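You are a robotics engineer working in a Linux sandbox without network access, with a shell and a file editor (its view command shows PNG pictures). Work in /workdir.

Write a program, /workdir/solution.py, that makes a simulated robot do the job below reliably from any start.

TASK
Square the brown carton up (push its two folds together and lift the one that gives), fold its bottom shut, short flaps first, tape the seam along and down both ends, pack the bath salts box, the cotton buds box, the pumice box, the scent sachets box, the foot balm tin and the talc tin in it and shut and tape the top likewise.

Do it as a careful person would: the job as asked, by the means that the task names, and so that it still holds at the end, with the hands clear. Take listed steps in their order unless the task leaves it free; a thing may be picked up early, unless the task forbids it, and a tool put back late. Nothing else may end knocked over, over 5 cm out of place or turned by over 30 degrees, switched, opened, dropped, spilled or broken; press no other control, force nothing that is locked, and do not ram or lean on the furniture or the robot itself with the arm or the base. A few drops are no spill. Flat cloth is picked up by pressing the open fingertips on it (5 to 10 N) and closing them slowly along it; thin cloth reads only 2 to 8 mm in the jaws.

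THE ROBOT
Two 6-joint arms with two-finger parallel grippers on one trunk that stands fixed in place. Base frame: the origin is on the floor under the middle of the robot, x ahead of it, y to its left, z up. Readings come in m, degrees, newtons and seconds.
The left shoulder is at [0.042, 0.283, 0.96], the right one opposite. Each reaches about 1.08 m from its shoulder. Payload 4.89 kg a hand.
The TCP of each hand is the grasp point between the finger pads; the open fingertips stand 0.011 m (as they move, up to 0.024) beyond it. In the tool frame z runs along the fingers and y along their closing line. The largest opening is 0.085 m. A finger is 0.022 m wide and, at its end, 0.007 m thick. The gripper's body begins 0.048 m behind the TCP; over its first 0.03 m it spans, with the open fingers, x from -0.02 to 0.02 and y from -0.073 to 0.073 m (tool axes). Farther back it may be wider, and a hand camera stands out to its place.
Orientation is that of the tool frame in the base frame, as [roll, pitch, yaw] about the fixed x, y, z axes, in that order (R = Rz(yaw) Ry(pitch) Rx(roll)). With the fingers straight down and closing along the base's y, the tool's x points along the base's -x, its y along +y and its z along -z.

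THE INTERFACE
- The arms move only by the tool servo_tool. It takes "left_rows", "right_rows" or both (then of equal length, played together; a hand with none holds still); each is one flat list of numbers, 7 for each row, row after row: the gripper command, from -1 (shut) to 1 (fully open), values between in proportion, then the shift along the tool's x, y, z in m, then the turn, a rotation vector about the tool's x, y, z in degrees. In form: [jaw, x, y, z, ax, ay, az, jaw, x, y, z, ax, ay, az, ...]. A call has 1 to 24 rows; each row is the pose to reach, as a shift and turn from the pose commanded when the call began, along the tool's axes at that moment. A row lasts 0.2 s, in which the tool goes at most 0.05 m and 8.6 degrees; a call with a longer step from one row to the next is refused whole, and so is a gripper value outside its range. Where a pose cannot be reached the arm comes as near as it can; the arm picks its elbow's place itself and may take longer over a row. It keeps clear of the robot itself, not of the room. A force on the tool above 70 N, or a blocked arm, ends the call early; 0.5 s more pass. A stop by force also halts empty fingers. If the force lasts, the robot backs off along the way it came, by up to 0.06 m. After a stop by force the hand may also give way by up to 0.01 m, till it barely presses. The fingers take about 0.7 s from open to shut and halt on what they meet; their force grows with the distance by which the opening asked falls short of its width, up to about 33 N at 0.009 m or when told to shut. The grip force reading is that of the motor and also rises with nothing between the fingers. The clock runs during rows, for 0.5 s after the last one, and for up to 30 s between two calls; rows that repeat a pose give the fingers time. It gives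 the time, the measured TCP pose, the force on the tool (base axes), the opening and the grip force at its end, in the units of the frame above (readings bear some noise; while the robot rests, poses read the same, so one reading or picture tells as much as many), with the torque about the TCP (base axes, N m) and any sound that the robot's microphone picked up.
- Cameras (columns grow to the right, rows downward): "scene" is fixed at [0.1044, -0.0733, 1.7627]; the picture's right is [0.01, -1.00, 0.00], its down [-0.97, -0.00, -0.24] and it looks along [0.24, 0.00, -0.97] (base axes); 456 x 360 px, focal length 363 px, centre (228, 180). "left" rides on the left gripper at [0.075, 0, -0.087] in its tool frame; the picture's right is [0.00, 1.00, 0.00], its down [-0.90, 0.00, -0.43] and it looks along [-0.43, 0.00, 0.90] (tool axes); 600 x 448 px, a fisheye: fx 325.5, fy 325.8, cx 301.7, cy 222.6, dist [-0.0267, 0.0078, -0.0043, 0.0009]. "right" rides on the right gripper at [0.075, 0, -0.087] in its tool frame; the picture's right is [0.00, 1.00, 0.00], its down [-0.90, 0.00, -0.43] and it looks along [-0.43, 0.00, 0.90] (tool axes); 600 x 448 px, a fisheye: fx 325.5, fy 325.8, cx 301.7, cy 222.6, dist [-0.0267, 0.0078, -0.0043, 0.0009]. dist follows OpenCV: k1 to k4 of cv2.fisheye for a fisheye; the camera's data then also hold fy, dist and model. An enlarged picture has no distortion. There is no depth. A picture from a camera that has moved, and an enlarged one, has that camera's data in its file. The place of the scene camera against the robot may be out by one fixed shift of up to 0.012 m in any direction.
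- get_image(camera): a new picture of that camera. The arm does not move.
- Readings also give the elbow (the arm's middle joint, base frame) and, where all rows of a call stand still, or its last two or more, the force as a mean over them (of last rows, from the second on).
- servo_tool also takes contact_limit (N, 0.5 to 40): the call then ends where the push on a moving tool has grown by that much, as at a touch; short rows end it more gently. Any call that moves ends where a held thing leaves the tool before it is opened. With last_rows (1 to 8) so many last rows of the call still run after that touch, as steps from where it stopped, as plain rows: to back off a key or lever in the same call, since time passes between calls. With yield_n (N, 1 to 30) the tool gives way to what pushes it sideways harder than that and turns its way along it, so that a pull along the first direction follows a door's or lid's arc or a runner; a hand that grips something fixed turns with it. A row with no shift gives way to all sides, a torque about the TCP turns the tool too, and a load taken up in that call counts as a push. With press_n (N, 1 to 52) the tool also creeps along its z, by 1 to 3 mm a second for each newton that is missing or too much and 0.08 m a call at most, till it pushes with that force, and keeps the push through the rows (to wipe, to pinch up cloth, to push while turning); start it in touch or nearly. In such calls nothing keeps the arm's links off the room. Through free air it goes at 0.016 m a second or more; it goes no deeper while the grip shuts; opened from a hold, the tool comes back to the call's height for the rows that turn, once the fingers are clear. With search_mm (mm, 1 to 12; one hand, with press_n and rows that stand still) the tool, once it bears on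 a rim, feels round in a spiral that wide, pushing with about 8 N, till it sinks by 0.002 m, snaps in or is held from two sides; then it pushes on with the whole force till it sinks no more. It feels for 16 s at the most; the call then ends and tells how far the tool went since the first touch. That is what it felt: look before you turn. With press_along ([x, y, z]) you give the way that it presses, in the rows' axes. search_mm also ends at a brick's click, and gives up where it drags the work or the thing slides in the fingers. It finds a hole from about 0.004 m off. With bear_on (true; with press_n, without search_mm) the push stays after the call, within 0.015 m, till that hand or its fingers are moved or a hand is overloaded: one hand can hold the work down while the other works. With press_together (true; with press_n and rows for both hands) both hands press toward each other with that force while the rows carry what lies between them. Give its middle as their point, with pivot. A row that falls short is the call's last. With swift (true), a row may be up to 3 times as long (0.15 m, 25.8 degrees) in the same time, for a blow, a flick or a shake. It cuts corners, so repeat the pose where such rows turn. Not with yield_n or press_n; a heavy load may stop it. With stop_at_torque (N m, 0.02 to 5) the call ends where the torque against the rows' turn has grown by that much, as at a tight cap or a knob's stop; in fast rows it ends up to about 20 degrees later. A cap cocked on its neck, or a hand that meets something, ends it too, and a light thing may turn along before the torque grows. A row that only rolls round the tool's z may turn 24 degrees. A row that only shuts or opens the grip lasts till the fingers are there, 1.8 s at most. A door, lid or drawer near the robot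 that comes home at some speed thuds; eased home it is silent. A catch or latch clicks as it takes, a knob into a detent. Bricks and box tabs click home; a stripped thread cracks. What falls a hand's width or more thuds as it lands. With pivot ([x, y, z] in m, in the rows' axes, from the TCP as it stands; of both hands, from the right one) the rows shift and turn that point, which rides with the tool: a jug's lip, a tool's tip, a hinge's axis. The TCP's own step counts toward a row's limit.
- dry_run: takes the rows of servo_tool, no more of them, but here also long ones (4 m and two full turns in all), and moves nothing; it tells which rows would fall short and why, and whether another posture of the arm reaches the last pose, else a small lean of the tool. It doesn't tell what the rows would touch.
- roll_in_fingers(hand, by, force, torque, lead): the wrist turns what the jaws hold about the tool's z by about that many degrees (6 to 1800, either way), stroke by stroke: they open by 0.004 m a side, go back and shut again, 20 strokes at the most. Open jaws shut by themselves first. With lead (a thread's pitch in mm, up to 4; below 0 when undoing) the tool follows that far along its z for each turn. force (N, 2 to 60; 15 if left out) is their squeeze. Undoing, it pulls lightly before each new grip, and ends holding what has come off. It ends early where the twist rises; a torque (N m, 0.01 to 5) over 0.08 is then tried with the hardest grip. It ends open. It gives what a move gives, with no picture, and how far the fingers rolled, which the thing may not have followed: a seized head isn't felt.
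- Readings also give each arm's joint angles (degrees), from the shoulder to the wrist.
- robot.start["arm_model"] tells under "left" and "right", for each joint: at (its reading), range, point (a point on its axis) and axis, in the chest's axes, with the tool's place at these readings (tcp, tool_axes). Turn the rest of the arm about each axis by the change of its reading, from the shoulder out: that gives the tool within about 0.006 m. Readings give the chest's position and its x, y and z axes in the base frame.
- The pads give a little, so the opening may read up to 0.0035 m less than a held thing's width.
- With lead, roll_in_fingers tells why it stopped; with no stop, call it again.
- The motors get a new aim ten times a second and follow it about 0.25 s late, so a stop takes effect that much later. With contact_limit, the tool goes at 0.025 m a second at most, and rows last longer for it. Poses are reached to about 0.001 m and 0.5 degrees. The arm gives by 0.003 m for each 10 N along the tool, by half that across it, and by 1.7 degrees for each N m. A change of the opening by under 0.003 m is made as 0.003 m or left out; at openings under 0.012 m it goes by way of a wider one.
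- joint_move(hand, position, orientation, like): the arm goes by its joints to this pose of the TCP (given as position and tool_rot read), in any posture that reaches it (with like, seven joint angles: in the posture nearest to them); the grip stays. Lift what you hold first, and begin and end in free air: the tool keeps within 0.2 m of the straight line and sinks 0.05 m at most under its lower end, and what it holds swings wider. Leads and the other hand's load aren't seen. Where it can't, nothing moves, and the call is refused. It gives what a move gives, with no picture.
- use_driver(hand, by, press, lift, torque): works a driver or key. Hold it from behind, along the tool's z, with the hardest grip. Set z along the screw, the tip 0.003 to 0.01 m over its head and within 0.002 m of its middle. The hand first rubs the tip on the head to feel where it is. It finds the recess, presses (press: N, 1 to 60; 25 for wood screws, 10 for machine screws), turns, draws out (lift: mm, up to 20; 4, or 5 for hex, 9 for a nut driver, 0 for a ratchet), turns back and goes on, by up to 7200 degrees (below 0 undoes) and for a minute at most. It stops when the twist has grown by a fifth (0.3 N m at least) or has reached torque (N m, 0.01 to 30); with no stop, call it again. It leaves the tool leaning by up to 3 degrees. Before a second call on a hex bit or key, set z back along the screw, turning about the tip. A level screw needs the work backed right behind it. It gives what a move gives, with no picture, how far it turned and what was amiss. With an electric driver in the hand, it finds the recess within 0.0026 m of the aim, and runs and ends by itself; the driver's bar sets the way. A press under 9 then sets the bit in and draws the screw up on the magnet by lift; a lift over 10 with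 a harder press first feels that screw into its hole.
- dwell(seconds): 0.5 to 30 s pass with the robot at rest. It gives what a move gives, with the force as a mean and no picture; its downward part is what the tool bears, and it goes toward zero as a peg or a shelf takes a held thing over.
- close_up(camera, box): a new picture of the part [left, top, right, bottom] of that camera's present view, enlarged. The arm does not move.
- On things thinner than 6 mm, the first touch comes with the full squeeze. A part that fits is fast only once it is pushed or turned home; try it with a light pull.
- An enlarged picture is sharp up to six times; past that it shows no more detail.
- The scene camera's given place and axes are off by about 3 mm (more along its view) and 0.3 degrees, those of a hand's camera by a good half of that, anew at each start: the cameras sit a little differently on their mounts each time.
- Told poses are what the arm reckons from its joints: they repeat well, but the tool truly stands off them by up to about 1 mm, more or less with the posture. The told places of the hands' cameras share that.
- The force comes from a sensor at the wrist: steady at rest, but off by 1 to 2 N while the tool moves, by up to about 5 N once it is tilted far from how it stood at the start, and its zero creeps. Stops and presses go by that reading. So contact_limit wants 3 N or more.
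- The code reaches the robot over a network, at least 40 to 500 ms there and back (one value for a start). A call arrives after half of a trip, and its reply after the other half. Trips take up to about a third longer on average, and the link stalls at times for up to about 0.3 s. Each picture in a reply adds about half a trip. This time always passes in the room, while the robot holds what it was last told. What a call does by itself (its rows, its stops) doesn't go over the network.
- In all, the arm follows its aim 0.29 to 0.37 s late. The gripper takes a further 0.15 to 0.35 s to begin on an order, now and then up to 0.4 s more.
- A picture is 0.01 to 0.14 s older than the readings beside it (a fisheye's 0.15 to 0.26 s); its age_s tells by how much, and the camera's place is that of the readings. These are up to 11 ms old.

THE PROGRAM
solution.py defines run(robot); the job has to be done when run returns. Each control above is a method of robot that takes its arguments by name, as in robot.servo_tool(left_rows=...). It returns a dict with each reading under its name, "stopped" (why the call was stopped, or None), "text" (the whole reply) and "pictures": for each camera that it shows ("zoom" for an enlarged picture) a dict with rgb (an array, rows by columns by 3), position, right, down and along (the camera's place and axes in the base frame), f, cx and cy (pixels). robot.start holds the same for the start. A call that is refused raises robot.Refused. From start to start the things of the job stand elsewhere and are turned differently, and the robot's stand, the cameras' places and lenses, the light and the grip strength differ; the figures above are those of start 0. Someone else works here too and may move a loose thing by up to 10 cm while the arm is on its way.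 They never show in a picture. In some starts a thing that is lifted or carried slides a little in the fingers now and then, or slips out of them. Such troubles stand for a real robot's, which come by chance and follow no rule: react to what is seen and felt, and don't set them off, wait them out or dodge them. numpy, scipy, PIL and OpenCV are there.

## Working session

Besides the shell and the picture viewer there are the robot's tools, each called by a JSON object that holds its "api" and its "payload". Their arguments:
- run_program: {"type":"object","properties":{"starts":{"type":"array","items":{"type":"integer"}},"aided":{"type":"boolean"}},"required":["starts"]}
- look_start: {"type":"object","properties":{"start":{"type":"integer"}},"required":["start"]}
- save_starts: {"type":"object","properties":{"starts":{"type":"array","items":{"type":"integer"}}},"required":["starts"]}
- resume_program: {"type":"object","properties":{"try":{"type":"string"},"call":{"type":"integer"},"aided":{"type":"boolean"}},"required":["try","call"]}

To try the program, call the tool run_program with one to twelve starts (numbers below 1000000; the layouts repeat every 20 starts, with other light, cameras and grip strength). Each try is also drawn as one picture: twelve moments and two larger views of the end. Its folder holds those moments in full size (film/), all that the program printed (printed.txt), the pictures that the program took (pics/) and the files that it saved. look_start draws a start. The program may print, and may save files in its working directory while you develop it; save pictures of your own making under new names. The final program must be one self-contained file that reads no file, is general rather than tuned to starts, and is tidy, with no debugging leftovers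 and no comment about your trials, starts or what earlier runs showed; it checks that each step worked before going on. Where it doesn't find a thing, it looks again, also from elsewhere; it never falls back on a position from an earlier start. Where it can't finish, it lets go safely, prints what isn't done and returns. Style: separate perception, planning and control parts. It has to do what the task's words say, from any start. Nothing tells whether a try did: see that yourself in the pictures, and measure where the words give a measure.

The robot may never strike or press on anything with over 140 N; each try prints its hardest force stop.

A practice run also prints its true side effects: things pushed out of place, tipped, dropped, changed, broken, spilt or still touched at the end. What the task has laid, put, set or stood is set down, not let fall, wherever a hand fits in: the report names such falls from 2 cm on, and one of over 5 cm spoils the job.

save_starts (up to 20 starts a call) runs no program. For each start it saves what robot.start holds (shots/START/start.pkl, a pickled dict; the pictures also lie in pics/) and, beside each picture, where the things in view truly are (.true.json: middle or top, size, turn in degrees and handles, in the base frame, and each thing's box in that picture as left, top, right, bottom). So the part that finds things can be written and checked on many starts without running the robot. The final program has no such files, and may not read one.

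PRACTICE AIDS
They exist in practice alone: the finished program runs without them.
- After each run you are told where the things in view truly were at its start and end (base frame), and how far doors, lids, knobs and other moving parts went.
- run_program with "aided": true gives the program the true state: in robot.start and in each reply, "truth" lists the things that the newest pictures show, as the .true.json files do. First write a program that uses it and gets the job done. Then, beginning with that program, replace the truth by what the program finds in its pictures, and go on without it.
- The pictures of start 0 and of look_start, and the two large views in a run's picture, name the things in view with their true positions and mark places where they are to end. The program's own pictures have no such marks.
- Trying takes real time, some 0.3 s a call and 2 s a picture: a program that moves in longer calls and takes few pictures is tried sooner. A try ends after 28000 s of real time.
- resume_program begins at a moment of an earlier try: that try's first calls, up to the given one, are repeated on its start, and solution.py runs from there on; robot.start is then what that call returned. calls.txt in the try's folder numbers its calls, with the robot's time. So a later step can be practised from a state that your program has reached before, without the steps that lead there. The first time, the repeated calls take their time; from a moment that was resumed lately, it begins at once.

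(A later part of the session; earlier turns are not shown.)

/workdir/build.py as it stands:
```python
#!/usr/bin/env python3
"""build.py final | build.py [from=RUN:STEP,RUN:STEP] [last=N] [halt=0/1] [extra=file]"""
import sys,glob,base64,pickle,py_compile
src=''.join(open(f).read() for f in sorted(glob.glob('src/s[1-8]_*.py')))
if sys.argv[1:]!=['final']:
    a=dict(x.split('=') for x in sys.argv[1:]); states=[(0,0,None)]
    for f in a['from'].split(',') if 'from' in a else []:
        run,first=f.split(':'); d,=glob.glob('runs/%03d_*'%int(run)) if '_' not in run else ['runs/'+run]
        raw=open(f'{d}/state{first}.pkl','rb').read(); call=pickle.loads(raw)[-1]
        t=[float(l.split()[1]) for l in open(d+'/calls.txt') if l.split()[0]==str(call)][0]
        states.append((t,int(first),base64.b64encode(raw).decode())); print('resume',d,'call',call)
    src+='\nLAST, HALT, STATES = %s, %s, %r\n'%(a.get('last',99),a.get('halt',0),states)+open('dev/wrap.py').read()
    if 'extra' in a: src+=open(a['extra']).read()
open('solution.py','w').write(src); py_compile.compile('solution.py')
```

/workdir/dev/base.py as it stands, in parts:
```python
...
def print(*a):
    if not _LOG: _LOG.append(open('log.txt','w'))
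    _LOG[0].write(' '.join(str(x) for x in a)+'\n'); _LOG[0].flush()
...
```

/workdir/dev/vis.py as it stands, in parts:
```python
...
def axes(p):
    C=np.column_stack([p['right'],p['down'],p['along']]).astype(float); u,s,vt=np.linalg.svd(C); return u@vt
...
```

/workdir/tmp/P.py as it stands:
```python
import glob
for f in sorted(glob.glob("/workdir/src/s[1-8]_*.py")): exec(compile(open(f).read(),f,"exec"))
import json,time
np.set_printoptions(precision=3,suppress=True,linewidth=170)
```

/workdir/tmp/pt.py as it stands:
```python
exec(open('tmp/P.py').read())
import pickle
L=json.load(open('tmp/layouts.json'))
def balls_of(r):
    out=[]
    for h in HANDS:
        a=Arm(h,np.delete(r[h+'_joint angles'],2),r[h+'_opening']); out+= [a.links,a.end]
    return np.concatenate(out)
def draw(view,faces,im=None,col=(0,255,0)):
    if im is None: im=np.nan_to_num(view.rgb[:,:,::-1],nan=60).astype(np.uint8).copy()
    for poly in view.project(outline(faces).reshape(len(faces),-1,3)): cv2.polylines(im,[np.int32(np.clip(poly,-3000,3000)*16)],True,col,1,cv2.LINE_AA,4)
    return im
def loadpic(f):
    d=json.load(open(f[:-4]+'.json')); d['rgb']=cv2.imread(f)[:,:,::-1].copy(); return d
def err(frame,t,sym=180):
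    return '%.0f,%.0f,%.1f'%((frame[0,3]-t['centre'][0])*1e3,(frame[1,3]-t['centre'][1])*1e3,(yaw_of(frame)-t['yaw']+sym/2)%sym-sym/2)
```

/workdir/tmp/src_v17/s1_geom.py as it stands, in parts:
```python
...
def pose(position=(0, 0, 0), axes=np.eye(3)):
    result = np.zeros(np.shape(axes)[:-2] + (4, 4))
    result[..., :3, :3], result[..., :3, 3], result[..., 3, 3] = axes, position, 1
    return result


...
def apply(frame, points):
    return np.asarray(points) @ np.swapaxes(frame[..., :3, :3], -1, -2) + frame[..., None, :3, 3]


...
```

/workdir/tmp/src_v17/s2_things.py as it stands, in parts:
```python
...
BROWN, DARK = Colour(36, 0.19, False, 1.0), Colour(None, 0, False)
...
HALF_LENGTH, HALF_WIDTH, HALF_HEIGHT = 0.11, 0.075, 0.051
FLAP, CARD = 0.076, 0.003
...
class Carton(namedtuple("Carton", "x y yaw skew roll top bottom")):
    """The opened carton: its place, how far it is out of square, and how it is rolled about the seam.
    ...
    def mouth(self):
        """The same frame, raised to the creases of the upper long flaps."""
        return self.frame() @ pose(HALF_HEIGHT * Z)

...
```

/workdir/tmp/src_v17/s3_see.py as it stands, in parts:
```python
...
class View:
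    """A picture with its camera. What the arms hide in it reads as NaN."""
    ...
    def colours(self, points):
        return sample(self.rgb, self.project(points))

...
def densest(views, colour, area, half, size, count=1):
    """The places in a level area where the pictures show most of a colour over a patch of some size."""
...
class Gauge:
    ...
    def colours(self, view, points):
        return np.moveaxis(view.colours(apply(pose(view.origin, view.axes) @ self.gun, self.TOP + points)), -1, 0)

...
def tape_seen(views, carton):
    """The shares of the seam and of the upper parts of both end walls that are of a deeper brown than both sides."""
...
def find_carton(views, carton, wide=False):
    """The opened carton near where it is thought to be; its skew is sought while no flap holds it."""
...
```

```bash
cd /workdir && cat src/s3_see.py; sed -n 120,210p src/s7_rig.py
```

```text
# ======================================================================================
# Perception
# ======================================================================================

CHROMA = np.array([[1, 0], [-0.5, 0.866], [-0.5, -0.866]], np.float32)
COARSE = np.array([0.04, 0.025, 0.012])     # how far edges are sought, round by round
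FINE = np.array([0.012, 0.006, 0.004, 0.004])
Found = namedtuple("Found", "thing support merit")    # support: the share of its outline that the pictures bear out
SURE, CERTAIN = 0.62, 0.78      # support from which a thing counts as found where it is sought, and where not


class View:
    """A picture with its camera. What the arms hide in it reads as NaN."""

    def __init__(self, picture, balls=np.zeros((0, 4))):
        self.origin = np.array(picture["position"], float)
        axes = np.column_stack([picture[axis] for axis in ("right", "down", "along")])
        self.axes = Rotation.from_matrix(axes).as_matrix()
        self.focal = np.array([picture["f"], picture.get("fy", picture["f"])])
        self.centre = np.array([picture["cx"], picture["cy"]]) - 0.5
        self.warp = picture["dist"] if picture.get("model") == "fisheye" else None
        self.rgb = cv2.GaussianBlur(np.float32(picture["rgb"]), (0, 0), 0.7)
        self.tint, self.grey, self.cache = np.zeros(2, np.float32), 130.0, {}
        hidden = np.uint8(self.rgb.max(-1) < 12) | self.cover(self.rims(balls))
        self.rgb[cv2.dilate(hidden, np.ones((5, 5), np.uint8)) > 0] = np.nan

    def project(self, points):
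        local = (points - self.origin) @ self.axes
        if self.warp is None:
            return self.centre + self.focal * local[..., :2] / np.maximum(local[..., 2:], 0.01)
        aside = np.linalg.norm(local[..., :2], axis=-1, keepdims=True) + 1e-9
        angle = np.minimum(np.arctan2(aside, local[..., 2:]), 1.9)
        angle = angle * (1 + sum(k * angle ** (2 * power + 2) for power, k in enumerate(self.warp)))
        return self.centre + self.focal * angle * local[..., :2] / aside

    def rims(self, balls):
        """The outlines of those balls that lie before the camera, as rings of directions."""
        away = balls[:, :3] - self.origin
        distance = np.linalg.norm(away, axis=-1)
        before = (distance > balls[:, 3] + 0.01) & (away @ self.axes[:, 2] > 0.1 * distance)
        ahead, spread = unit(away[before])[:, None], (balls[:, 3] / distance)[before, None, None]
        first, angles = unit(np.cross(ahead, (0.3, 0.9, 0.1))), np.arange(0, 360, 30)[:, None]
        ring = first * cos(angles) + np.cross(ahead, first) * sin(angles)
        return self.origin + ahead * np.sqrt(1 - spread ** 2) + ring * spread

    def cover(self, polygons):
        mask = np.zeros(self.rgb.shape[:2], np.uint8)
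        for polygon in np.int32(np.clip(self.project(polygons), -3000, 3000) * 16):
            cv2.fillPoly(mask, [polygon], 1, shift=4)
        return mask

    def without(self, faces, sparing=None):
        """A copy that leaves out the parts of the picture that show some known faces, but not those of one colour."""
        view = copy(self)
        hidden = cv2.dilate(self.cover(outline(faces).reshape(len(faces), -1, 3)), np.ones((7, 7), np.uint8))
        if sparing:
            hidden &= 1 - cv2.dilate(np.uint8(self.likeness(sparing) > 0.8), np.ones((21, 21), np.uint8))
        view.rgb, view.cache = np.where(hidden[..., None], np.float32(np.nan), self.rgb), {}
        return view

    def balance(self, board, cast, leeway):
        """Take the grey board as the measure of the light's strength and colour, which is near to some cast."""
        colours = self.colours(apply(board, grid(BOARD_HALF - 0.01, 0.015))).reshape(-1, 3)
        colours = colours[np.linalg.norm(np.nan_to_num(chroma(colours) - cast, nan=1), axis=-1) < leeway]
        self.tint, self.cache = np.float32(cast), {}
        if len(colours) > 30:
            self.tint, self.grey = np.median(chroma(colours), 0), np.median(colours)

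    def colours(self, points):
        return sample(self.rgb, self.project(points))

    def likeness(self, colour):
        """An image of how much each pixel is of a colour, from 0 to 1; gloss may turn it white."""
        if colour not in self.cache:
            if colour.hue is None:
                value = 1.6 - self.rgb.mean(-1) / 140
            else:
                toward_hue = np.float32(turned(Z, colour.hue)[:2, :2])
                along, off = np.moveaxis((chroma(self.rgb) - self.tint) @ toward_hue, -1, 0)
                value = (along - np.abs(off) * colour.strict) / colour.depth
            if colour.glossy:
                white = np.clip((self.rgb.min(-1) - self.grey - 25) / max(215 - self.grey, 40), 0, 1)
                value = np.maximum(value, 0) + white
            self.cache[colour] = np.float32(np.clip(value, 0, 1))
        return self.cache[colour]

    def edges(self, points, colour, reach):
        """Seek the thing's edge across the outline of a model, given as points round each face.

        Gives which points were used, their normals in metres for each pixel, and the gaps (NaN: no edge).
        """
        pixels = self.project(points)
        normals = unit(np.gradient(pixels, axis=2)[..., ::-1] * (1, -1) + 1e-9).reshape(-1, 2)
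        pixels, mask = pixels.reshape(-1, 2), np.float32(self.cover(points.reshape(len(points), -1, 3)))
        sides = sample(mask, pixels - 2.5 * normals) - sample(mask, pixels + 2.5 * normals)
        image = self.likeness(colour)
        used = np.flatnonzero((np.abs(np.nan_to_num(sides)) > 0.9) & np.isfinite(sample(image, pixels)))
        if not len(used):
            return used, np.zeros((0, 2)), np.zeros(0)
        normals = normals[used] * np.sign(sides[used])[:, None]
        scale = np.linalg.norm(points.reshape(-1, 3)[used] - self.origin, axis=-1)[:, None] / self.focal[0]
        shares = np.linspace(-1, 1, 41)
        places = pixels[used, None] + (shares * reach / scale)[..., None] * normals[:, None]
        width = (np.maximum(1.5, reach / scale / 20) * normals)[:, None]
        drops = np.max([np.nan_to_num(sample(each, places - width) - sample(each, places + width))
                        for each in (image, self.likeness(colour._replace(glossy=False)))], 0)
        best = np.argmax(drops * (1 - 0.4 * np.abs(shares)), -1)
        strong = drops[np.arange(len(used)), best] > 0.2
        return used, normals * scale, np.where(strong, shares[best] * reach, np.nan)


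def chroma(rgb):
    return rgb @ CHROMA / (rgb.sum(-1, keepdims=True) + 12)


def sample(image, pixels):
    """An image's values at some places; NaN outside of it."""
    places = np.float32(pixels).reshape(-1, pixels.shape[-2], 2)
    values = cv2.remap(image, places, None, cv2.INTER_LINEAR, borderValue=(np.nan,) * 3)
    return values.reshape(pixels.shape[:-1] + image.shape[2:])


def grid(half, step):
    """Points on a level rectangle round the origin."""
    xs, ys = np.meshgrid(*(np.arange(-reach, reach + 1e-6, step) for reach in half), indexing="ij")
    return np.stack([xs, ys, 0 * xs], -1)


def fit(views, faces_at, values, colour, reaches):
    """Move a model onto the edges in some pictures. Its values are x, y and any number of angles."""
    values = np.array(values, float)
    steps = np.diag([0.001, 0.001] + [0.5] * (len(values) - 2))
    for reach in reaches:
        points = outline(faces_at(values))
        nudged = np.array([outline(faces_at(values + step)).reshape(-1, 3) for step in steps])
        lengths = np.linalg.norm(np.gradient(points, axis=2), axis=-1).ravel()
        parts = []
        for view in views:
            used, normals, gaps = view.edges(points, colour, reach)
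            motion = view.project(nudged[:, used]) - view.project(points.reshape(-1, 3)[used])
            parts.append(np.column_stack([lengths[used], gaps, (motion * normals).sum(-1).T]))
        parts = np.concatenate(parts)
        in_view, parts = parts[:, 0].sum(), parts[np.isfinite(parts[:, 1])]
        weights, gaps, slopes = parts[:, 0], parts[:, 1], parts[:, 2:]
        change, left = np.zeros(len(values)), 0 * gaps
        for _ in range(4):
            weighted = slopes * (weights / (1 + (4 * left / reach) ** 2))[:, None]
            change = np.linalg.solve(weighted.T @ slopes + 2e-9 * np.eye(len(values)), weighted.T @ gaps)
            left = gaps - slopes @ change
        values += change @ steps
    met = weights[np.abs(left) < 0.0018 + 0.3 * reach].sum()
    return Found(values, met / (in_view + 0.03), met - (in_view - met) / 2)


def best_of(first, *others, lead=0.0):
    """The find with the most merit; the first is given a lead."""
    return max([first._replace(merit=first.merit + lead), *others], key=lambda found: found.merit)


def best_fit(views, faces_at, starts, colour):
    """Fit roughly from each of the starts, then finely from the best of them."""
    if len(starts) > 1:
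        reaches = np.minimum(COARSE, np.linalg.norm(np.ptp(faces_at(starts[0]), axis=(0, 1))) / 6)
        rough = [fit(views, faces_at, start, colour, reaches) for start in starts]
        starts = [found.thing for found in sorted(rough, key=lambda found: -found.merit)[:4]]
    return best_of(*(fit(views, faces_at, start, colour, FINE) for start in starts))


def find_rigid(views, faces, colour, frames):
    """Find a rigid thing, beginning at some likely frames in which it rests alike."""
    rest = np.linalg.inv(placed(*frames[0][:2, 3], 0, yaw_of(frames[0]))) @ frames[0]

    def frame_at(values):
        return placed(values[0], values[1], 0, values[2]) @ rest

    starts = [(*frame[:2, 3], yaw_of(frame @ np.linalg.inv(rest))) for frame in frames]
    found = best_fit(views, lambda values: apply(frame_at(values), faces), starts, colour)
    return found._replace(thing=frame_at(found.thing))


def densest(views, colour, area, half, size, count=1):
    """The places in a level area where the pictures show most of a colour over a patch of some size."""
    points = apply(area, grid(half, size / 12))
    seen = np.array([sample(view.likeness(colour._replace(glossy=False)), view.project(points)) for view in views])
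    steepness = np.isfinite(seen) * np.array([unit(view.origin - points)[..., 2] ** 4 for view in views])
    share = np.nansum(seen * steepness, 0) / (steepness.sum(0) + 0.1)
    share, places = cv2.blur(np.float32(share), (12, 12), borderType=cv2.BORDER_CONSTANT), []
    for _ in range(count):
        places.append(points[np.unravel_index(np.argmax(share), share.shape)])
        share[np.linalg.norm(points - places[-1], axis=-1) < size / 2] = 0
    return places


def around(frame, alongs=(0,), acrosses=(0,), yaws=(0,)):
    """A frame, shifted and turned in all combinations."""
    return [frame @ placed(x, y, 0, yaw) for x, y, yaw in product(alongs, acrosses, yaws)]


def search_flat(views, area, half):
    """The flat carton in a level area, not yet knowing which fold gives."""
    place, = densest(views, BROWN, area, half, 0.22)
    return find_rigid(views, FLAT_FACES, BROWN, around(pose(place), (-0.04, 0.04), (-0.04, 0.04), range(0, 180, 30)))


def giving_fold_ahead(views, flat):
    """Turn the flat carton's frame so that the slots between the upper flaps lie at its +x."""
    def darkness(x):
        points = [[(x + shift, side * y, 3 * CARD) for y in np.linspace(0.062, 0.118, 12)]
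                  for shift in np.linspace(-0.012, 0.012, 25) for side in (1, -1)]
        lines = np.array([np.nan_to_num(view.colours(apply(flat, points)).mean(-1), nan=np.inf) for view in views])
        lines = np.median(lines, -1).reshape(len(views), -1, 2)
        usual = np.median(lines, 1)
        return np.sum(1 - lines.min(1)[np.isfinite(usual)] / usual[np.isfinite(usual)])

    slot = HALF_LENGTH - HALF_WIDTH
    return flat if darkness(slot) >= darkness(-slot) else flat @ turned(Z, 180)


def find_board(views, flat):
    """The dark board under the flat carton."""
    guess = flat @ turned(Z, 90 if flat[0, 1] > 0 else -90)
    likely = around(guess, (-0.05, 0, 0.05), np.arange(-0.18, 0.19, 0.06), (-12, 0, 12))
    return find_rigid(views, BOARD_FACES, DARK, likely)


def search_resting(views, board, name, rest):
    """The gun or a good in one of its resting poses, on the board or on the table just beside it."""
    faces, colour = RIGID[name].faces, RIGID[name].colour
    if name == GUN:
        marks, yaws = [(HANDLE, 0.04, 3), (GUN_HUB, 0.055, 1)], range(0, 360, 20)
    else:
        marks = [(GOODS[name].size[2] * Z, GOODS[name].size[1], 4)]
        yaws = range(0, 180 if upright(rest) else 360, 180 if upright(rest) and GOODS[name].round else 30)
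    frames, half = [], BOARD_HALF + (0.09 if name == GUN else 0.04)
    for point, size, count in marks:
        mark = apply(rest, [point])[0]
        places = densest(views, colour, board @ pose((0.025, 0, mark[2])), half, size, count)
        frames += [placed(*place, yaw) @ pose(-mark) @ rest for place in places for yaw in yaws]
    found = find_rigid(views, faces, colour, frames)
    if (np.abs(np.linalg.inv(board) @ found.thing)[:2, 3] < BOARD_HALF + 0.012).all():
        return found
    return find_rigid(views, faces, colour, [pose((TABLE_Z - BOARD_Z) * Z) @ found.thing])


def search_standing(views, board):
    """The gun on edge: its handle is sought all round each place that is of the roll's colour."""
    def shown(colour, points):
        return np.nansum([sample(view.likeness(colour), view.project(points)) - 0.4 for view in views], 0).mean(-1)

    turns, rated = list(product(range(0, 360, 10), range(-30, 60, 12))), []
    handles = apply(np.array([on_roll(board, *board[:2, 3], *turn) for turn in turns]),
                    HANDLE + np.linspace(-0.055, 0.055, 6)[:, None] * X)
    for roll in densest(views, ORANGE, board @ pose((0.025, 0, 0.085)), BOARD_HALF + 0.09, 0.03, 24):
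        red = shown(RED, handles + (roll - board[:3, 3]) * (X + Y))
        orange = shown(ORANGE, roll + grid((0.015, 0.015), 0.015)).mean()
        rated.append((red.max() + orange / 2, (*roll[:2], *turns[np.argmax(red)])))
    starts = [start for _, start in sorted(rated)[-6:]]
    found = best_fit(views, lambda values: apply(on_roll(board, *values), HANDLE_FACES), starts, RED)
    return found._replace(thing=on_roll(board, *found.thing))


def search(views, board, name, fallen=False):
    """A rigid thing, wherever it lies; with fallen, in any of its resting poses."""
    if name == FLAT:
        return search_flat(views, board, BOARD_HALF)
    proper, *rests = RIGID[name].rests
    found = search_resting(views, board, name, proper)
    others = [search_resting(views, board, name, rest) for rest in rests if fallen and found.support < CERTAIN]
    others += [search_standing(views, board)] if fallen and name == GUN else []
    return max([found] + others, key=lambda each: each.merit * (1.15 if each is found else 1))


class Gauge:
    """Tells from the left hand's pictures of its handle how the held gun has slid since the first of them."""

    PLACES = np.array([-0.045, -0.06, -0.075, -0.09])      # where the handle's width is read, from the grip
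    TOP = GUN_GRIP + 0.013 * Z     # below the rounding of its edges

    def __init__(self, view, gun):
        self.gun = np.linalg.inv(pose(view.origin, view.axes)) @ gun
        self.first = self.readings(view, 0.025, 0.02)

    def colours(self, view, points):
        return np.moveaxis(view.colours(apply(pose(view.origin, view.axes) @ self.gun, self.TOP + points)), -1, 0)

    def border(self, view, start, across, steps, inside, weights=1.0):
        """How far from start a measure of colour drops most."""
        lines = start + steps[:, None] * across + np.linspace(-0.007, 0.007, 15)[:, None, None] * np.cross(Z, across)
        signal = inside(*self.colours(view, lines))
        drop = np.maximum(np.nan_to_num(signal[:, :-16] - signal[:, 16:]), 0).mean(0) * weights
        return np.average(steps[8:-8], weights=np.maximum(drop, 1e-3) ** 6)

    def readings(self, view, likely, spread):
        """Where the handle seems to end, and how near to the camera it seems at some places."""
        along, across = np.arange(0.008, 0.04, 0.00005), np.arange(0.006, 0.016, 0.00005)
        end = self.border(view, 0 * X, X, along, lambda r, g, b: 0.8 * np.log(b + 6) - np.log(g + 6),
                          1 / (1 + ((along[8:-8] - likely) / spread) ** 2))
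        widths = [sum(self.border(view, x * X, side, across, lambda r, g, b: np.maximum(r - 1.15 * g, 0))
                      for side in (Y, -Y)) for x in self.PLACES]
        return np.append(end, np.log(widths) * (np.linalg.inv(self.gun)[2, 3] - 0.008))

    def slide(self, view):
        """The likeliest slide and turn of the gun between the pads."""
        strip = np.arange(-0.02, -0.09, -0.001)[:, None] * X + np.outer((-0.005, 0, 0.005), Y)[:, None]
        red, green, _ = self.colours(view, strip)
        gone = 0.001 * (red < 1.3 * green + 3).all(0).sum()
        if gone > 0.008:
            return pose((0.02 + gone) * X)
        change = self.readings(view, self.first[0], 0.007) - self.first
        effects = np.vstack([(1, 1.3, 0.03), [(0, 1, place) for place in self.PLACES], np.eye(3)])
        spreads = np.array([0.001] + [0.002] * len(self.PLACES) + [max(0.0015, abs(change[0]) - 0.003), 0.0015, 0.08])
        along, rise, slope = np.linalg.lstsq(effects / spreads[:, None], np.append(change, (0, 0, 0)) / spreads,
                                             rcond=None)[0]
        slope *= slope ** 2 / (slope ** 2 + 0.04 ** 2)      # a slight turn is mostly a trick of the light
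        return pose(GUN_GRIP + (along, 0, rise)) @ turned(Y, -np.degrees(slope)) @ pose(-GUN_GRIP)


def tape_seen(views, carton):
    """The shares of the seam and of the upper parts of both end walls that are of a deeper brown than both sides."""
    def shows(view, point, normal):
        line = apply(carton.mouth(), point + across * Y)
        depths = np.median((chroma(view.colours(line)) @ turned(Z, BROWN.hue)[:2, 0]).reshape(3, -1), 1)
        facing = unit(view.origin - line[0]) @ carton.mouth()[:3, :3] @ normal
        return facing > 0.25 and depths[1] > depths[::2].max() + 0.06

    across = np.add.outer((-0.047, 0, 0.047), (-0.009, -0.005, 0.005, 0.009)).reshape(-1, 1)
    parts = [(np.linspace((-0.1, 0, CARD), (0.1, 0, CARD), 11), Z)]
    parts += [(end * (HALF_LENGTH + CARD) - np.outer(np.linspace(0.012, 0.036, 5), Z), end) for end in (X, -X)]
    return [np.mean([any(shows(view, point, normal) for view in views) for point in points])
            for points, normal in parts]


def find_carton(views, carton, wide=False):
    """The opened carton near where it is thought to be; its skew is sought while no flap holds it."""
    count = 3 if any(carton.top + carton.bottom) else 4

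    def carton_at(values):
        return Carton(*values, *carton[count:])

    shifts = product((-0.1, -0.05, 0, 0.05, 0.1), (-0.1, -0.05, 0, 0.05, 0.1), (-15, 15)) if wide else [(0, 0, 0)] * 2
    starts = [np.add(carton[:count], (*shift, 0)[:count]) for shift in shifts]
    found = best_fit(views, lambda values: carton_at(values).faces(), starts, BROWN)
    return found._replace(thing=carton_at(found.thing))


        raise Setback("the arms do not follow their route")

    def follow(self, path, openings):
        """Run along a path of postures; tell whether the joints kept to it."""
        tools = {hand: forward(hand, path[:, HANDS.index(hand)])[0] for hand in openings}
        marks = [0]
        for index in range(1, len(path)):
            beyond = min(index + 1, len(path) - 1)
            lengths = [np.divide(apart(way[marks[-1]], way[beyond]), (ROW_SHIFT, ROW_TURN)).max()
                       for way in tools.values()]
            if index == beyond or max(lengths + [span(path[marks[-1]], path[beyond]).max() / 0.08]) > 1:
                marks.append(index)
        # A wrist may miss its way through the straight posture, so a call ends soon after that.
        crossed = 3 + np.flatnonzero(np.diff(np.sign(path[marks, :, 4]), axis=0).any(-1))
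        for part in (leg[first:first + ROWS_A_CALL - 4] for leg in np.split(marks[1:], crossed)
                     for first in range(0, len(leg), ROWS_A_CALL - 4)):
            rows = [{hand: Key(tools[hand][index], openings[hand]) for hand in tools} for index in part]
            try:
                self.play(rows, step=1.2 * ROW_SHIFT, rest=2 * (part[-1] == marks[-1]))
            except OutOfReach:
                return False
            if span(path[part[-1]], [self.joints(hand) for hand in HANDS]).max() > 0.09:
                return False
        return True

    def picture(self, camera):
        return self.robot.get_image(camera=camera)["pictures"][camera]

    def view(self, camera):
        return View(self.picture(camera), np.concatenate([self.arm(hand).balls[0] for hand in HANDS]))


class Roller:
    """Guides the roller of the held gun by feel. Places are given as along, height and slope in a stroke's frame."""

    def __init__(self, rig, frame, in_hand):
        self.rig, self.frame, self.in_hand = rig, frame, in_hand
        self.offset = 0 * Z     # how far the faces lie from where they were thought to be
        self.free = None        # what the wrist reads just off the face

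    def go(self, places, push=0 * Z, rest=0, touch=15):
        """Go through places, as far past each as the push takes."""
        rows = within(self.frame @ pose(self.offset), [rolling(self.in_hand, *place, push) for place in places])
        if self.rig.play(rows, 0.01, rest, touch):
            raise Setback("the roller catches")
        if self.pried(0.003):
            raise Setback("the gun turns in the fingers")

    def land(self, place, push):
        """Come up to a face, and draw back from it till the wrist's reading no longer changes."""
        way = unit(push)
        self.offset = self.offset - 0.006 * way
        self.go([place], rest=3)
        for _ in range(5):
            nearer, self.offset = self.rig.force("left"), self.offset - 0.003 * way
            self.go([place], rest=3)
            self.free = self.rig.force("left")
            if (self.free - nearer) @ self.frame[:3, :3] @ way < 0.8 and not self.pried():
                break
        self.offset = self.offset + 0.006 * way

    def pried(self, by=0.0007):
        return self.rig.opening("left") > HANDLE_WIDTH + by

    def refit(self):
        """On the seam, whose height is known: take what is felt beyond that for a slide of the gun in the fingers."""
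        slide = self.offset[2] - np.clip(self.offset[2], 0, 0.004)
        self.in_hand = self.in_hand @ pose(slide * X)
        self.offset = self.offset + slide * (cos(START_SLOPE) * X - Z)

    def press(self, places, push):
        """Roll along a face, setting the push right at each place."""
        way, force = unit(push), np.linalg.norm(push)
        for place in places:
            for _ in range(8):
                self.go([place], push, rest=3)
                missing = force - (self.free - self.rig.force("left")) @ self.frame[:3, :3] @ way
                if -2 < missing < 1.2 + self.pried():
                    break
                self.offset = self.offset + way * np.clip(missing * way @ gun_give(place[2]) @ way, -0.003, 0.003)
            else:
                raise Setback("the roller does not meet the carton")
```

```bash
cd /workdir && cat > tmp/e3.py <<'EOF'
import sys
exec(open('tmp/pt.py').read())
d='runs/071_start113'
def load(ns): return [View(loadpic(glob.glob(d+'/pics/%03d_*.png'%n)[0])) for n in ns]
vs=load([270,271,273,274,276,277])
p=np.mean([v.origin+v.axes[:,2]*(0.8-v.origin[2])/v.axes[2,2] for v in vs[:2]],0)
place,=densest(vs,BROWN,pose((p[0],p[1],0.87)),(0.15,0.15),0.15)
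a,b=vs[2].origin,vs[3].origin
yaw=np.degrees(np.arctan2(*(b-a)[1::-1]))
T=[]
for sub in (vs[:2],vs):
    best=find_carton(sub,Carton(place[0],place[1],yaw,0,180,(0,0),(90,90)),True); c=best.thing; m=c.mouth()
    print(best.support,c,tape_seen(vs[:4],c),tape_seen(vs,c))
    s,y=np.meshgrid(np.linspace(-.22,.22,440),np.linspace(-.07,.07,140))
    e=HALF_LENGTH+CARD; P=np.stack([np.clip(s,-e,e),y,CARD-np.maximum(np.abs(s)-e,0)],-1)
    T.append(np.vstack([np.uint8(np.clip(np.nan_to_num(v.colours(apply(m,P))),0,255))[:,:,::-1] for v in vs]))
ims=[cv2.resize(cv2.imread(glob.glob(d+'/pics/%03d_*.png'%n)[0]),(560,420)) for n in (273,274,276,277)]
cv2.imwrite('tmp/m3.png',np.hstack([T[1],np.vstack(ims[:2]),np.vstack(ims[2:])]))
EOF
python3 tmp/e3.py
```

```text
0.7890974138937895 Carton(x=np.float64(0.4178510042383119), y=np.float64(0.13910828196549943), yaw=np.float64(-119.2245851240337), skew=0, roll=180, top=(0, 0), bottom=(90, 90)) [np.float64(1.0), np.float64(0.0), np.float64(1.0)] [np.float64(1.0), np.float64(0.0), np.float64(1.0)]
0.7616433471474447 Carton(x=np.float64(0.4184385186285635), y=np.float64(0.13813286459621613), yaw=np.float64(-118.90322554029333), skew=0, roll=180, top=(0, 0), bottom=(90, 90)) [np.float64(1.0), np.float64(0.0), np.float64(1.0)] [np.float64(1.0), np.float64(0.0), np.float64(1.0)]
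```

View /workdir/tmp/m3.png

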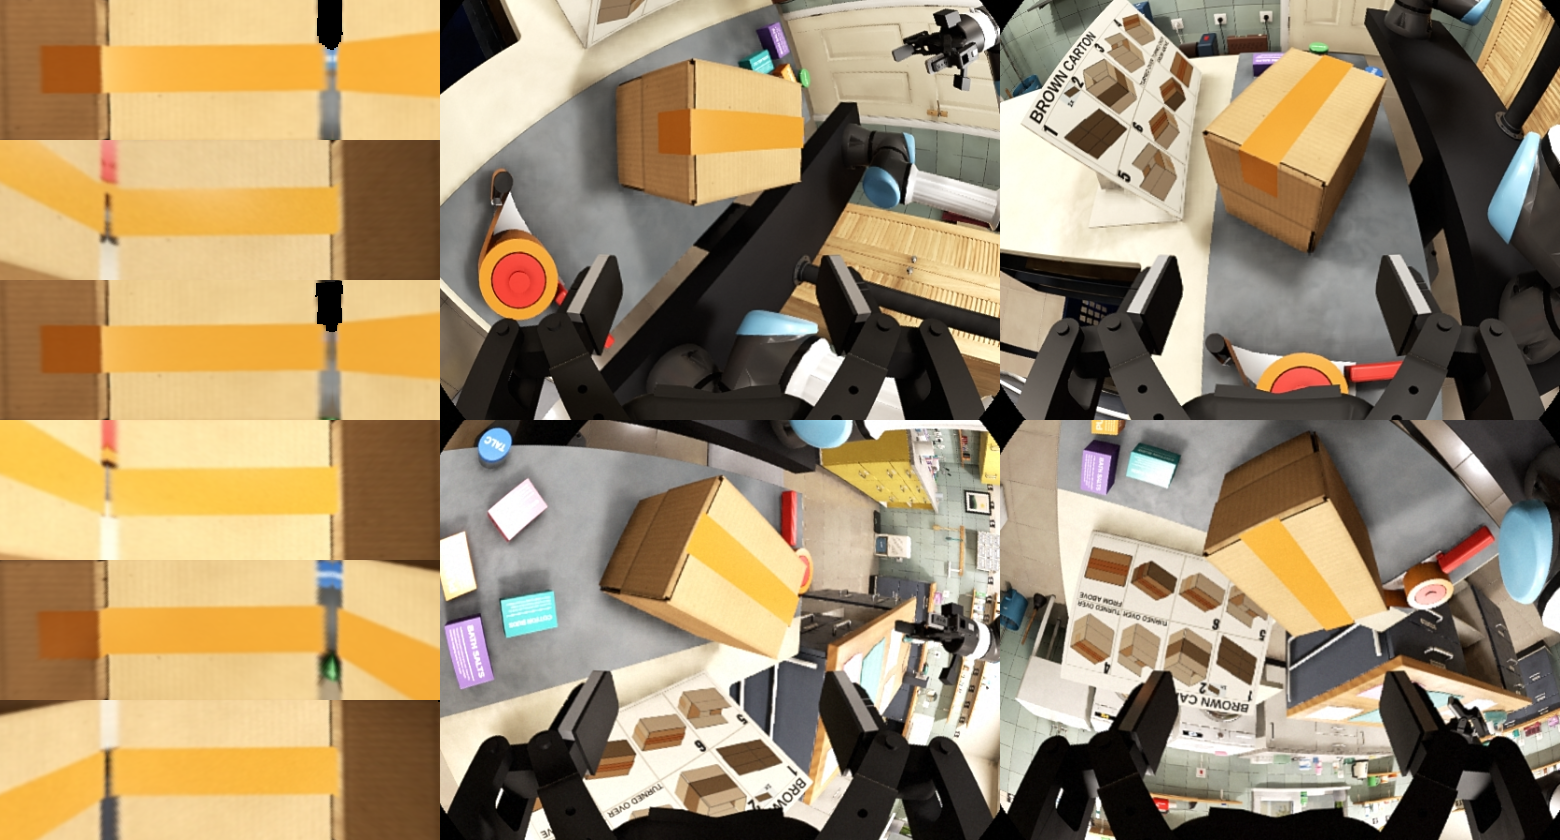

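```bash
cd /workdir && python3 tmp/tl.py 071_start113 118 195; echo; python3 tmp/tl.py 071_start113 275 340; echo; python3 tmp/tl.py 071_start110 345 420; head -3 runs/071_start113/calls.txt; cat dev/probe.py dev/probe2.py; grep -n "FIRST_WALL\b" -B22 -A16 src/s5_moves.py | sed -n 1,70p
```

```text
118:4.4 119:3.1 120:2.3 121:2.8 122:2.4 123:2.5 124:3.3 125:2.5 126:3.1 127:5.5 128:2.5 129:2.4 130:2.8 131:2.9 132:2.9 133:2.4 134:4.8 135:3.4 136:2.8 137:3.2 138:1.6 139:2.5 140:2.6 141:2.6 142:2.6 143:2.6 144:1.6 145:2.6 146:1.6 147:1.6 148:2.1 149:8.6 150:5.8 151:1.6 152:1.6 153:1.6 154:1.9 155:1.6 156:1.6 157:2.2 158:2.2 159:5.6 160:2.8 161* 162:3.3 163:2.8 164:2.6 165:2.9 166* 167* 168:5.6 169:1.6 170* 171:4.2 172* 173:5.0 174* 175* 176:5.1 177:5.2 178* 179* 180:6.4 181* 182:3.1 183* 184:3.3 185* 186:4.4 187* 188:18.2 189:1.8 190:3.8 191:4.1 192:2.3 193:9.8 194:2.8 195:2.0

275:2.3 276:1.6 277:4.9 278:1.6 279:1.6 280:1.9 281:2.3 282:2.2 283:1.6 284:2.2 285:4.9 286:2.5 287:2.8 288:3.2 289:1.6 290:2.6 291:2.6 292:2.6 293:2.6 294:2.6 295:1.6 296:2.6 297:2.1 298:1.6 299:8.7 300:5.7 301:1.6 302:1.6 303:1.9 304:2.2 305:2.2 306:5.6 307:3.0 308* 309:3.1 310:4.8 311:1.4 312:1.8 313:3.9 314:1.7 315:2.2 316:1.6 317:4.6 318* 319* 320:4.3 321* 322* 323:4.4 324* 325:3.2 326* 327:24.4 328:5.7 329:3.4 330:3.4 331* 332* 333* 334:3.6 335:1.4 336:4.8 337:1.7 338:2.0 339:1.2 340:2.7

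345* 346:4.1 347:1.7 348:7.2 349:4.7 350:4.8 351:5.0 352* 353* 354* 355* 356:4.4 357:3.2 358:2.3 359:1.6 360:1.8 361:1.7 362:1.6 363:2.3 364:2.3 365:4.9 366:1.6 367:1.6 368:1.9 369:1.6 370:2.2 371:2.3 372:2.1 373:2.4 374:2.8 375:3.2 376:1.5 377:1.6 378:2.6 379:2.5 380:2.6 381:2.6 382:2.5 383:2.6 384:2.1 385:8.6 386:5.7 387:1.5 388:1.6 389:1.8 390:1.6 391:2.2 392:2.2 393:1.6 394:5.6 395:2.3 396* 397:4.0 398:3.9 399:1.8 400:4.0 401:1.5 402:2.2 403:1.5 404:4.9 405* 406* 407:2.1 408* 409* 410:5.0 411:2.6 412* 413* 414:1.5 415* 416* 417:2.7 418* 419* 420:4.6
1 1.3 s servo_tool
2 5.3 s servo_tool
3 5.5 s get_image

def run(robot):
    global _job
    _job = job = Job(Spy(robot)); rig = job.rig
    log("start", robot.start["time_s"], robot.start.get("stopped"), "F", rig.force("left"), "T", robot.start["left_wrist_torque"], "o", rig.opening("left"), "right F", rig.force("right"))
    for cam in ("scene", "left", "right"): rig.robot.get_image(camera=cam)
    T = Spy.truth; W = {w: np.array(T["brown carton " + w]["centre"]) for w in ("left wall", "right wall", "back wall") if "brown carton " + w in T}
    log(W)
    a, b = W["left wall"], W["right wall"]
    if a[1] < b[1]: a, b = b, a
    fr = placed(*((a + b) / 2)[:2], 0, np.degrees(np.arctan2(*(a - b)[1::-1])))
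    fr[2, 3] = 0.9195
    inv = np.linalg.inv(fr); g = T["red tape gun"]
    log("carton", mm(fr[:2, 3]), yaw_of(fr), "gun c", mm(apply(inv, [g["centre"]])[0]), "h", mm(apply(inv, [g["handles"][0]])[0]), "F", rig.force("left") @ fr[:3, :3])
    grip = pickle.load(open('/workdir/runs/062_start102/state5.pkl', 'rb'))[4][0]
    G = rig.tool("left") @ grip
    log("nominal roller", mm(apply(inv @ G, [GUN_ROLLER])[0]), "true c,h in nominal gun", mm(apply(np.linalg.inv(G), [g["centre"], g["handles"][0]])).tolist(), "right tcp", mm(apply(inv, [rig.tool("right")[:3, 3]])[0]))
    v = View(robot.start["pictures"]["scene"]) if "scene" in robot.start.get("pictures", {}) else View(rig.robot.get_image(camera="scene")["pictures"]["scene"])
    p = v.project(apply(G, [GUN_ROLLER]))[0]
    rig.robot.close_up(camera="scene", box=[float(p[0] - 38), float(p[1] - 30), float(p[0] + 38), float(p[1] + 30)])

def run(robot):
    global _job
    _job = job = Job(Spy(robot)); rig = job.rig
    rig.aim["left"] = moved(rig.aim["left"], opening=0.0)
    grip = pickle.load(open('/workdir/runs/062_start102/state5.pkl', 'rb'))[4][0]
    rig.loads["left"] = carried(grip, GUN_BALLS)
    fr = placed(0.6145, 0.110, 0.9195, 58.4); inv = np.linalg.inv(fr)
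    def say(t):
        rig.robot.get_image(camera="scene"); g = Spy.truth["red tape gun"]; G = rig.tool("left") @ grip
        log(t, "roller", mm(apply(inv @ G, [GUN_ROLLER])[0]), "F", rig.force("left") @ fr[:3, :3], "o %.1f" % (rig.opening("left") * 1e3), mm(apply(np.linalg.inv(G), [g["centre"], g["handles"][0]])).tolist())
    say("start")
    for d in ((-4, 0), (-4, 0), (-4, 0), (0, 8), (0, 8), (0, 8), (0, 8), (8, 0), (8, 0), (8, 0), (8, 0), (8, 0)):
        rig.play([{"left": moved(rig.aim["left"], fr[:3, :3] @ np.array([d[0], 0, d[1]]) * 1e-3)}], step=0.004, rest=3)
        say(str(d))
193-        [pinch(70, 0, 0.013)] * 3 + [pinch(70, 0.07, 0.013)],
194-        [push(angle) for angle in (75, 80, 85, 88, 90)],
195-        [push(90, 0, 0.08)]], {pincher: bend, keeper: 1}, (pincher, keeper))
196-
197-
198-LONG_FLAPS_OPTIONS = [long_flaps_option(*style) for style in product(HANDS, *[(1, -1)] * 4)]
199-
200-
201-# ---- The tape. Strokes run from the right hand's end to the left hand's; these poses are given in
202-# the mouth frame turned round, so that x runs with the stroke.
203-
204-STROKE = turned(Z, 180)
205-STROKE_BEND, GUN_TIP = -1, 65
206-WALL_AT, TOP_AT = HALF_LENGTH + CARD + ROLLER_RADIUS, CARD + ROLLER_RADIUS    # the roller's middle in touch
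207-LEG, WALL_TOP, TOP_START, HAND_OVER, TOP_END = 0.056, -0.014, -0.099, -0.055, 0.107
208-START_SLOPE, TOP_SLOPE, LATE_SLOPE, END_SLOPE = 48, 63, 75, 159
209-GIVE_ALONG, GIVE_ACROSS = 0.0003, 0.002    # m/N at the roller, along and across its line to the grip
210-GUN_BALLS = np.array([(x, GUN_GRIP[1], 0, 0.017) for x in np.linspace(-0.14, -0.04, 5)]
211-                     + [(*(GUN_ROLL + 0.028 * (X * cos(a) + Y * sin(a))), 0.032) for a in range(0, 360, 60)]
212-                     + [(0.1, -0.03, 0, 0.03), (0.128, -0.04, 0, 0.029)])
213-
214-# The roller's way: along, height, slope. Round a corner it goes clear, as it would catch in the creases.
215:FIRST_WALL = [(-WALL_AT, height, START_SLOPE) for height in (-LEG - 0.003, 0.005 - LEG, -0.028, -0.005)]
216-FIRST_CORNER = stages((0, -WALL_AT - 0.004, -0.003, START_SLOPE), (2, -WALL_AT - 0.003, 0.012, 54),
217-                      (2, 0.005 - WALL_AT, 0.021, 60), (2, TOP_START, TOP_AT + 0.007, TOP_SLOPE))
218-EARLY_SEAM = stages((0, TOP_START, TOP_AT, TOP_SLOPE), (2, HAND_OVER, TOP_AT, TOP_SLOPE))
219-LATE_SEAM = stages((0, HAND_OVER, TOP_AT, TOP_SLOPE), (6, 0.092, TOP_AT, 74), (1, TOP_END, TOP_AT, LATE_SLOPE))
220-SECOND_CORNER = stages((0, 0.109, TOP_AT + 0.004, 78), (4, 0.121, TOP_AT + 0.002, 105),
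221-                       (4, WALL_AT + 0.006, 0.005, 130), (4, WALL_AT + 0.006, WALL_TOP, END_SLOPE))
222-SECOND_WALL = stages((0, WALL_AT, WALL_TOP, END_SLOPE), (2, WALL_AT, -LEG, END_SLOPE))
223-TEARING = stages((0, WALL_AT + 0.005, -LEG, END_SLOPE), (4, WALL_AT + 0.03, -LEG, 135), (5, WALL_AT + 0.08, 0.03, 125))
224-
225-
226-def gun_in_hand(lean):
227-    """The gun's frame in the axes of a hand that took its handle, leaning toward the handle's end."""
228-    back, side = leaning(-X, lean)
229-    return np.linalg.inv(fingertips(GUN_GRIP - finger_length(0) * back, back, side, 0).tool)
230-
231-
```

```bash
cd /workdir && ./build.py last=5 halt=1
```

```text
(no output)
```

{"api": "run_program", "payload": {"starts": [113], "aided": true}}

```text
start 113: the program ran to its end; ended at 482 s after 180 calls; force stops 0; side effects: none; picture: runs/072_start113/film.png
truly, at the start (base frame, m): brown carton middle [0.38, 0.204, 0.75], turned -90.0 degrees; bath salts box middle [0.477, -0.196, 0.766], turned 2.0 degrees; brown carton inside top [0.335, 0.203, 0.826], turned -90.0 degrees; cotton buds box middle [0.446, -0.107, 0.764], turned -89.0 degrees; pumice box middle [0.374, -0.2, 0.762], turned -170.0 degrees; scent sachets box middle [0.316, -0.116, 0.763], turned -53.0 degrees; foot balm tin middle [0.352, -0.272, 0.763], turned 174.0 degrees; talc tin middle [0.233, -0.154, 0.767], turned -117.0 degrees; carton leaflet middle [0.727, 0.012, 0.873], turned -85.0 degrees; brown carton left top flap middle [0.464, 0.239, 0.756], turned to 0.0 degrees (shut 90.0, open 0.0); brown carton front top flap middle [0.468, 0.204, 0.75], turned to 0.0 degrees (shut 90.0, open 0.0); brown carton right top flap middle [0.465, 0.019, 0.752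], turned to -0.0 degrees (shut 90.0, open 0.0); red tape gun middle [0.39, 0.465, 0.777], turned -2.0 degrees; brown carton back top flap middle [0.469, 0.054, 0.759], turned to 0.0 degrees (shut 90.0, open 0.0); brown carton right wall middle [0.38, 0.018, 0.752], turned to 2.0 degrees (shut 90.0, open 0.0); brown carton left wall middle [0.379, 0.239, 0.756], turned to 2.0 degrees (shut 90.0, open 0.0)
truly, at the end (base frame, m): brown carton middle [0.353, 0.176, 0.874], turned -120.0 degrees; bath salts box middle [0.477, -0.196, 0.766], turned 2.0 degrees; brown carton inside top [0.42, 0.138, 0.919], turned -120.0 degrees; cotton buds box middle [0.446, -0.107, 0.764], turned -89.0 degrees; pumice box middle [0.374, -0.2, 0.762], turned -170.0 degrees; scent sachets box middle [0.316, -0.116, 0.763], turned -53.0 degrees; foot balm tin middle [0.353, -0.271, 0.763], turned 174.0 degrees; talc tin middle [0.233, -0.154, 0.767], turned -117.0 degrees; brown carton left bottom flap middle [0.456, 0.201, 0.921], turned to 90.0 degrees (shut 90.0, open 0.0); brown carton right bottom flap middle [0.383, 0.074, 0.921], turned to 90.0 degrees (shut 90.0, open 0.0); brown carton left wall middle [0.475, 0.234, 0.874], turned to 89.8 degrees (shut 90.0, open 0.0); brown carton right wall middle [0.364, 0.04, 0.874], turned to 89.8 degrees (shut 90.0, open 0.0); brown carton back bottom flap middle [0.453, 0.118, 0.925], turned to 90.3 degrees (shut 90.0, open 0.0); red tape gun middle [0.391, 0.464, 0.777], turned -2.0 degrees; brown carton front bottom flap middle [0.386, 0.157, 0.925], turned to 90.2 degrees (shut 90.0, open 0.0); brown carton back wall middle [0.486, 0.099, 0.874], turned to 90.2 degrees (shut 90.0, open 0.0)
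truly, parts that move: brown carton left top flap turns from 90 (shut) to 0 (open) degrees: 0 at the start, 0 to 0 on the way, 0 at the end; brown carton front top flap turns from 90 (shut) to 0 (open) degrees: 0 at the start, -4 to 0.8 on the way, 0.3 at the end; brown carton right top flap turns from 90 (shut) to 0 (open) degrees: -0 at the start, -0 to -0 on the way, -0 at the end; brown carton back top flap turns from 90 (shut) to 0 (open) degrees: 0 at the start, 0 to 1.6 on the way, 1.2 at the end; brown carton right wall turns from 90 (shut) to 0 (open) degrees: 2 at the start, 2 to 127 on the way, 89.8 at the end; brown carton left wall turns from 90 (shut) to 0 (open) degrees: 2 at the start, 2 to 127 on the way, 89.8 at the end; brown carton left bottom flap turns from 90 (shut) to 0 (open) degrees: 0 at the start, 0 to 140.8 on the way, 90 at the end; brown carton front bottom flap turns from 90 (shut) to 0 (open) degrees: 0 at the start, 0 to 90.3 on the way, 90.2 at the end
```

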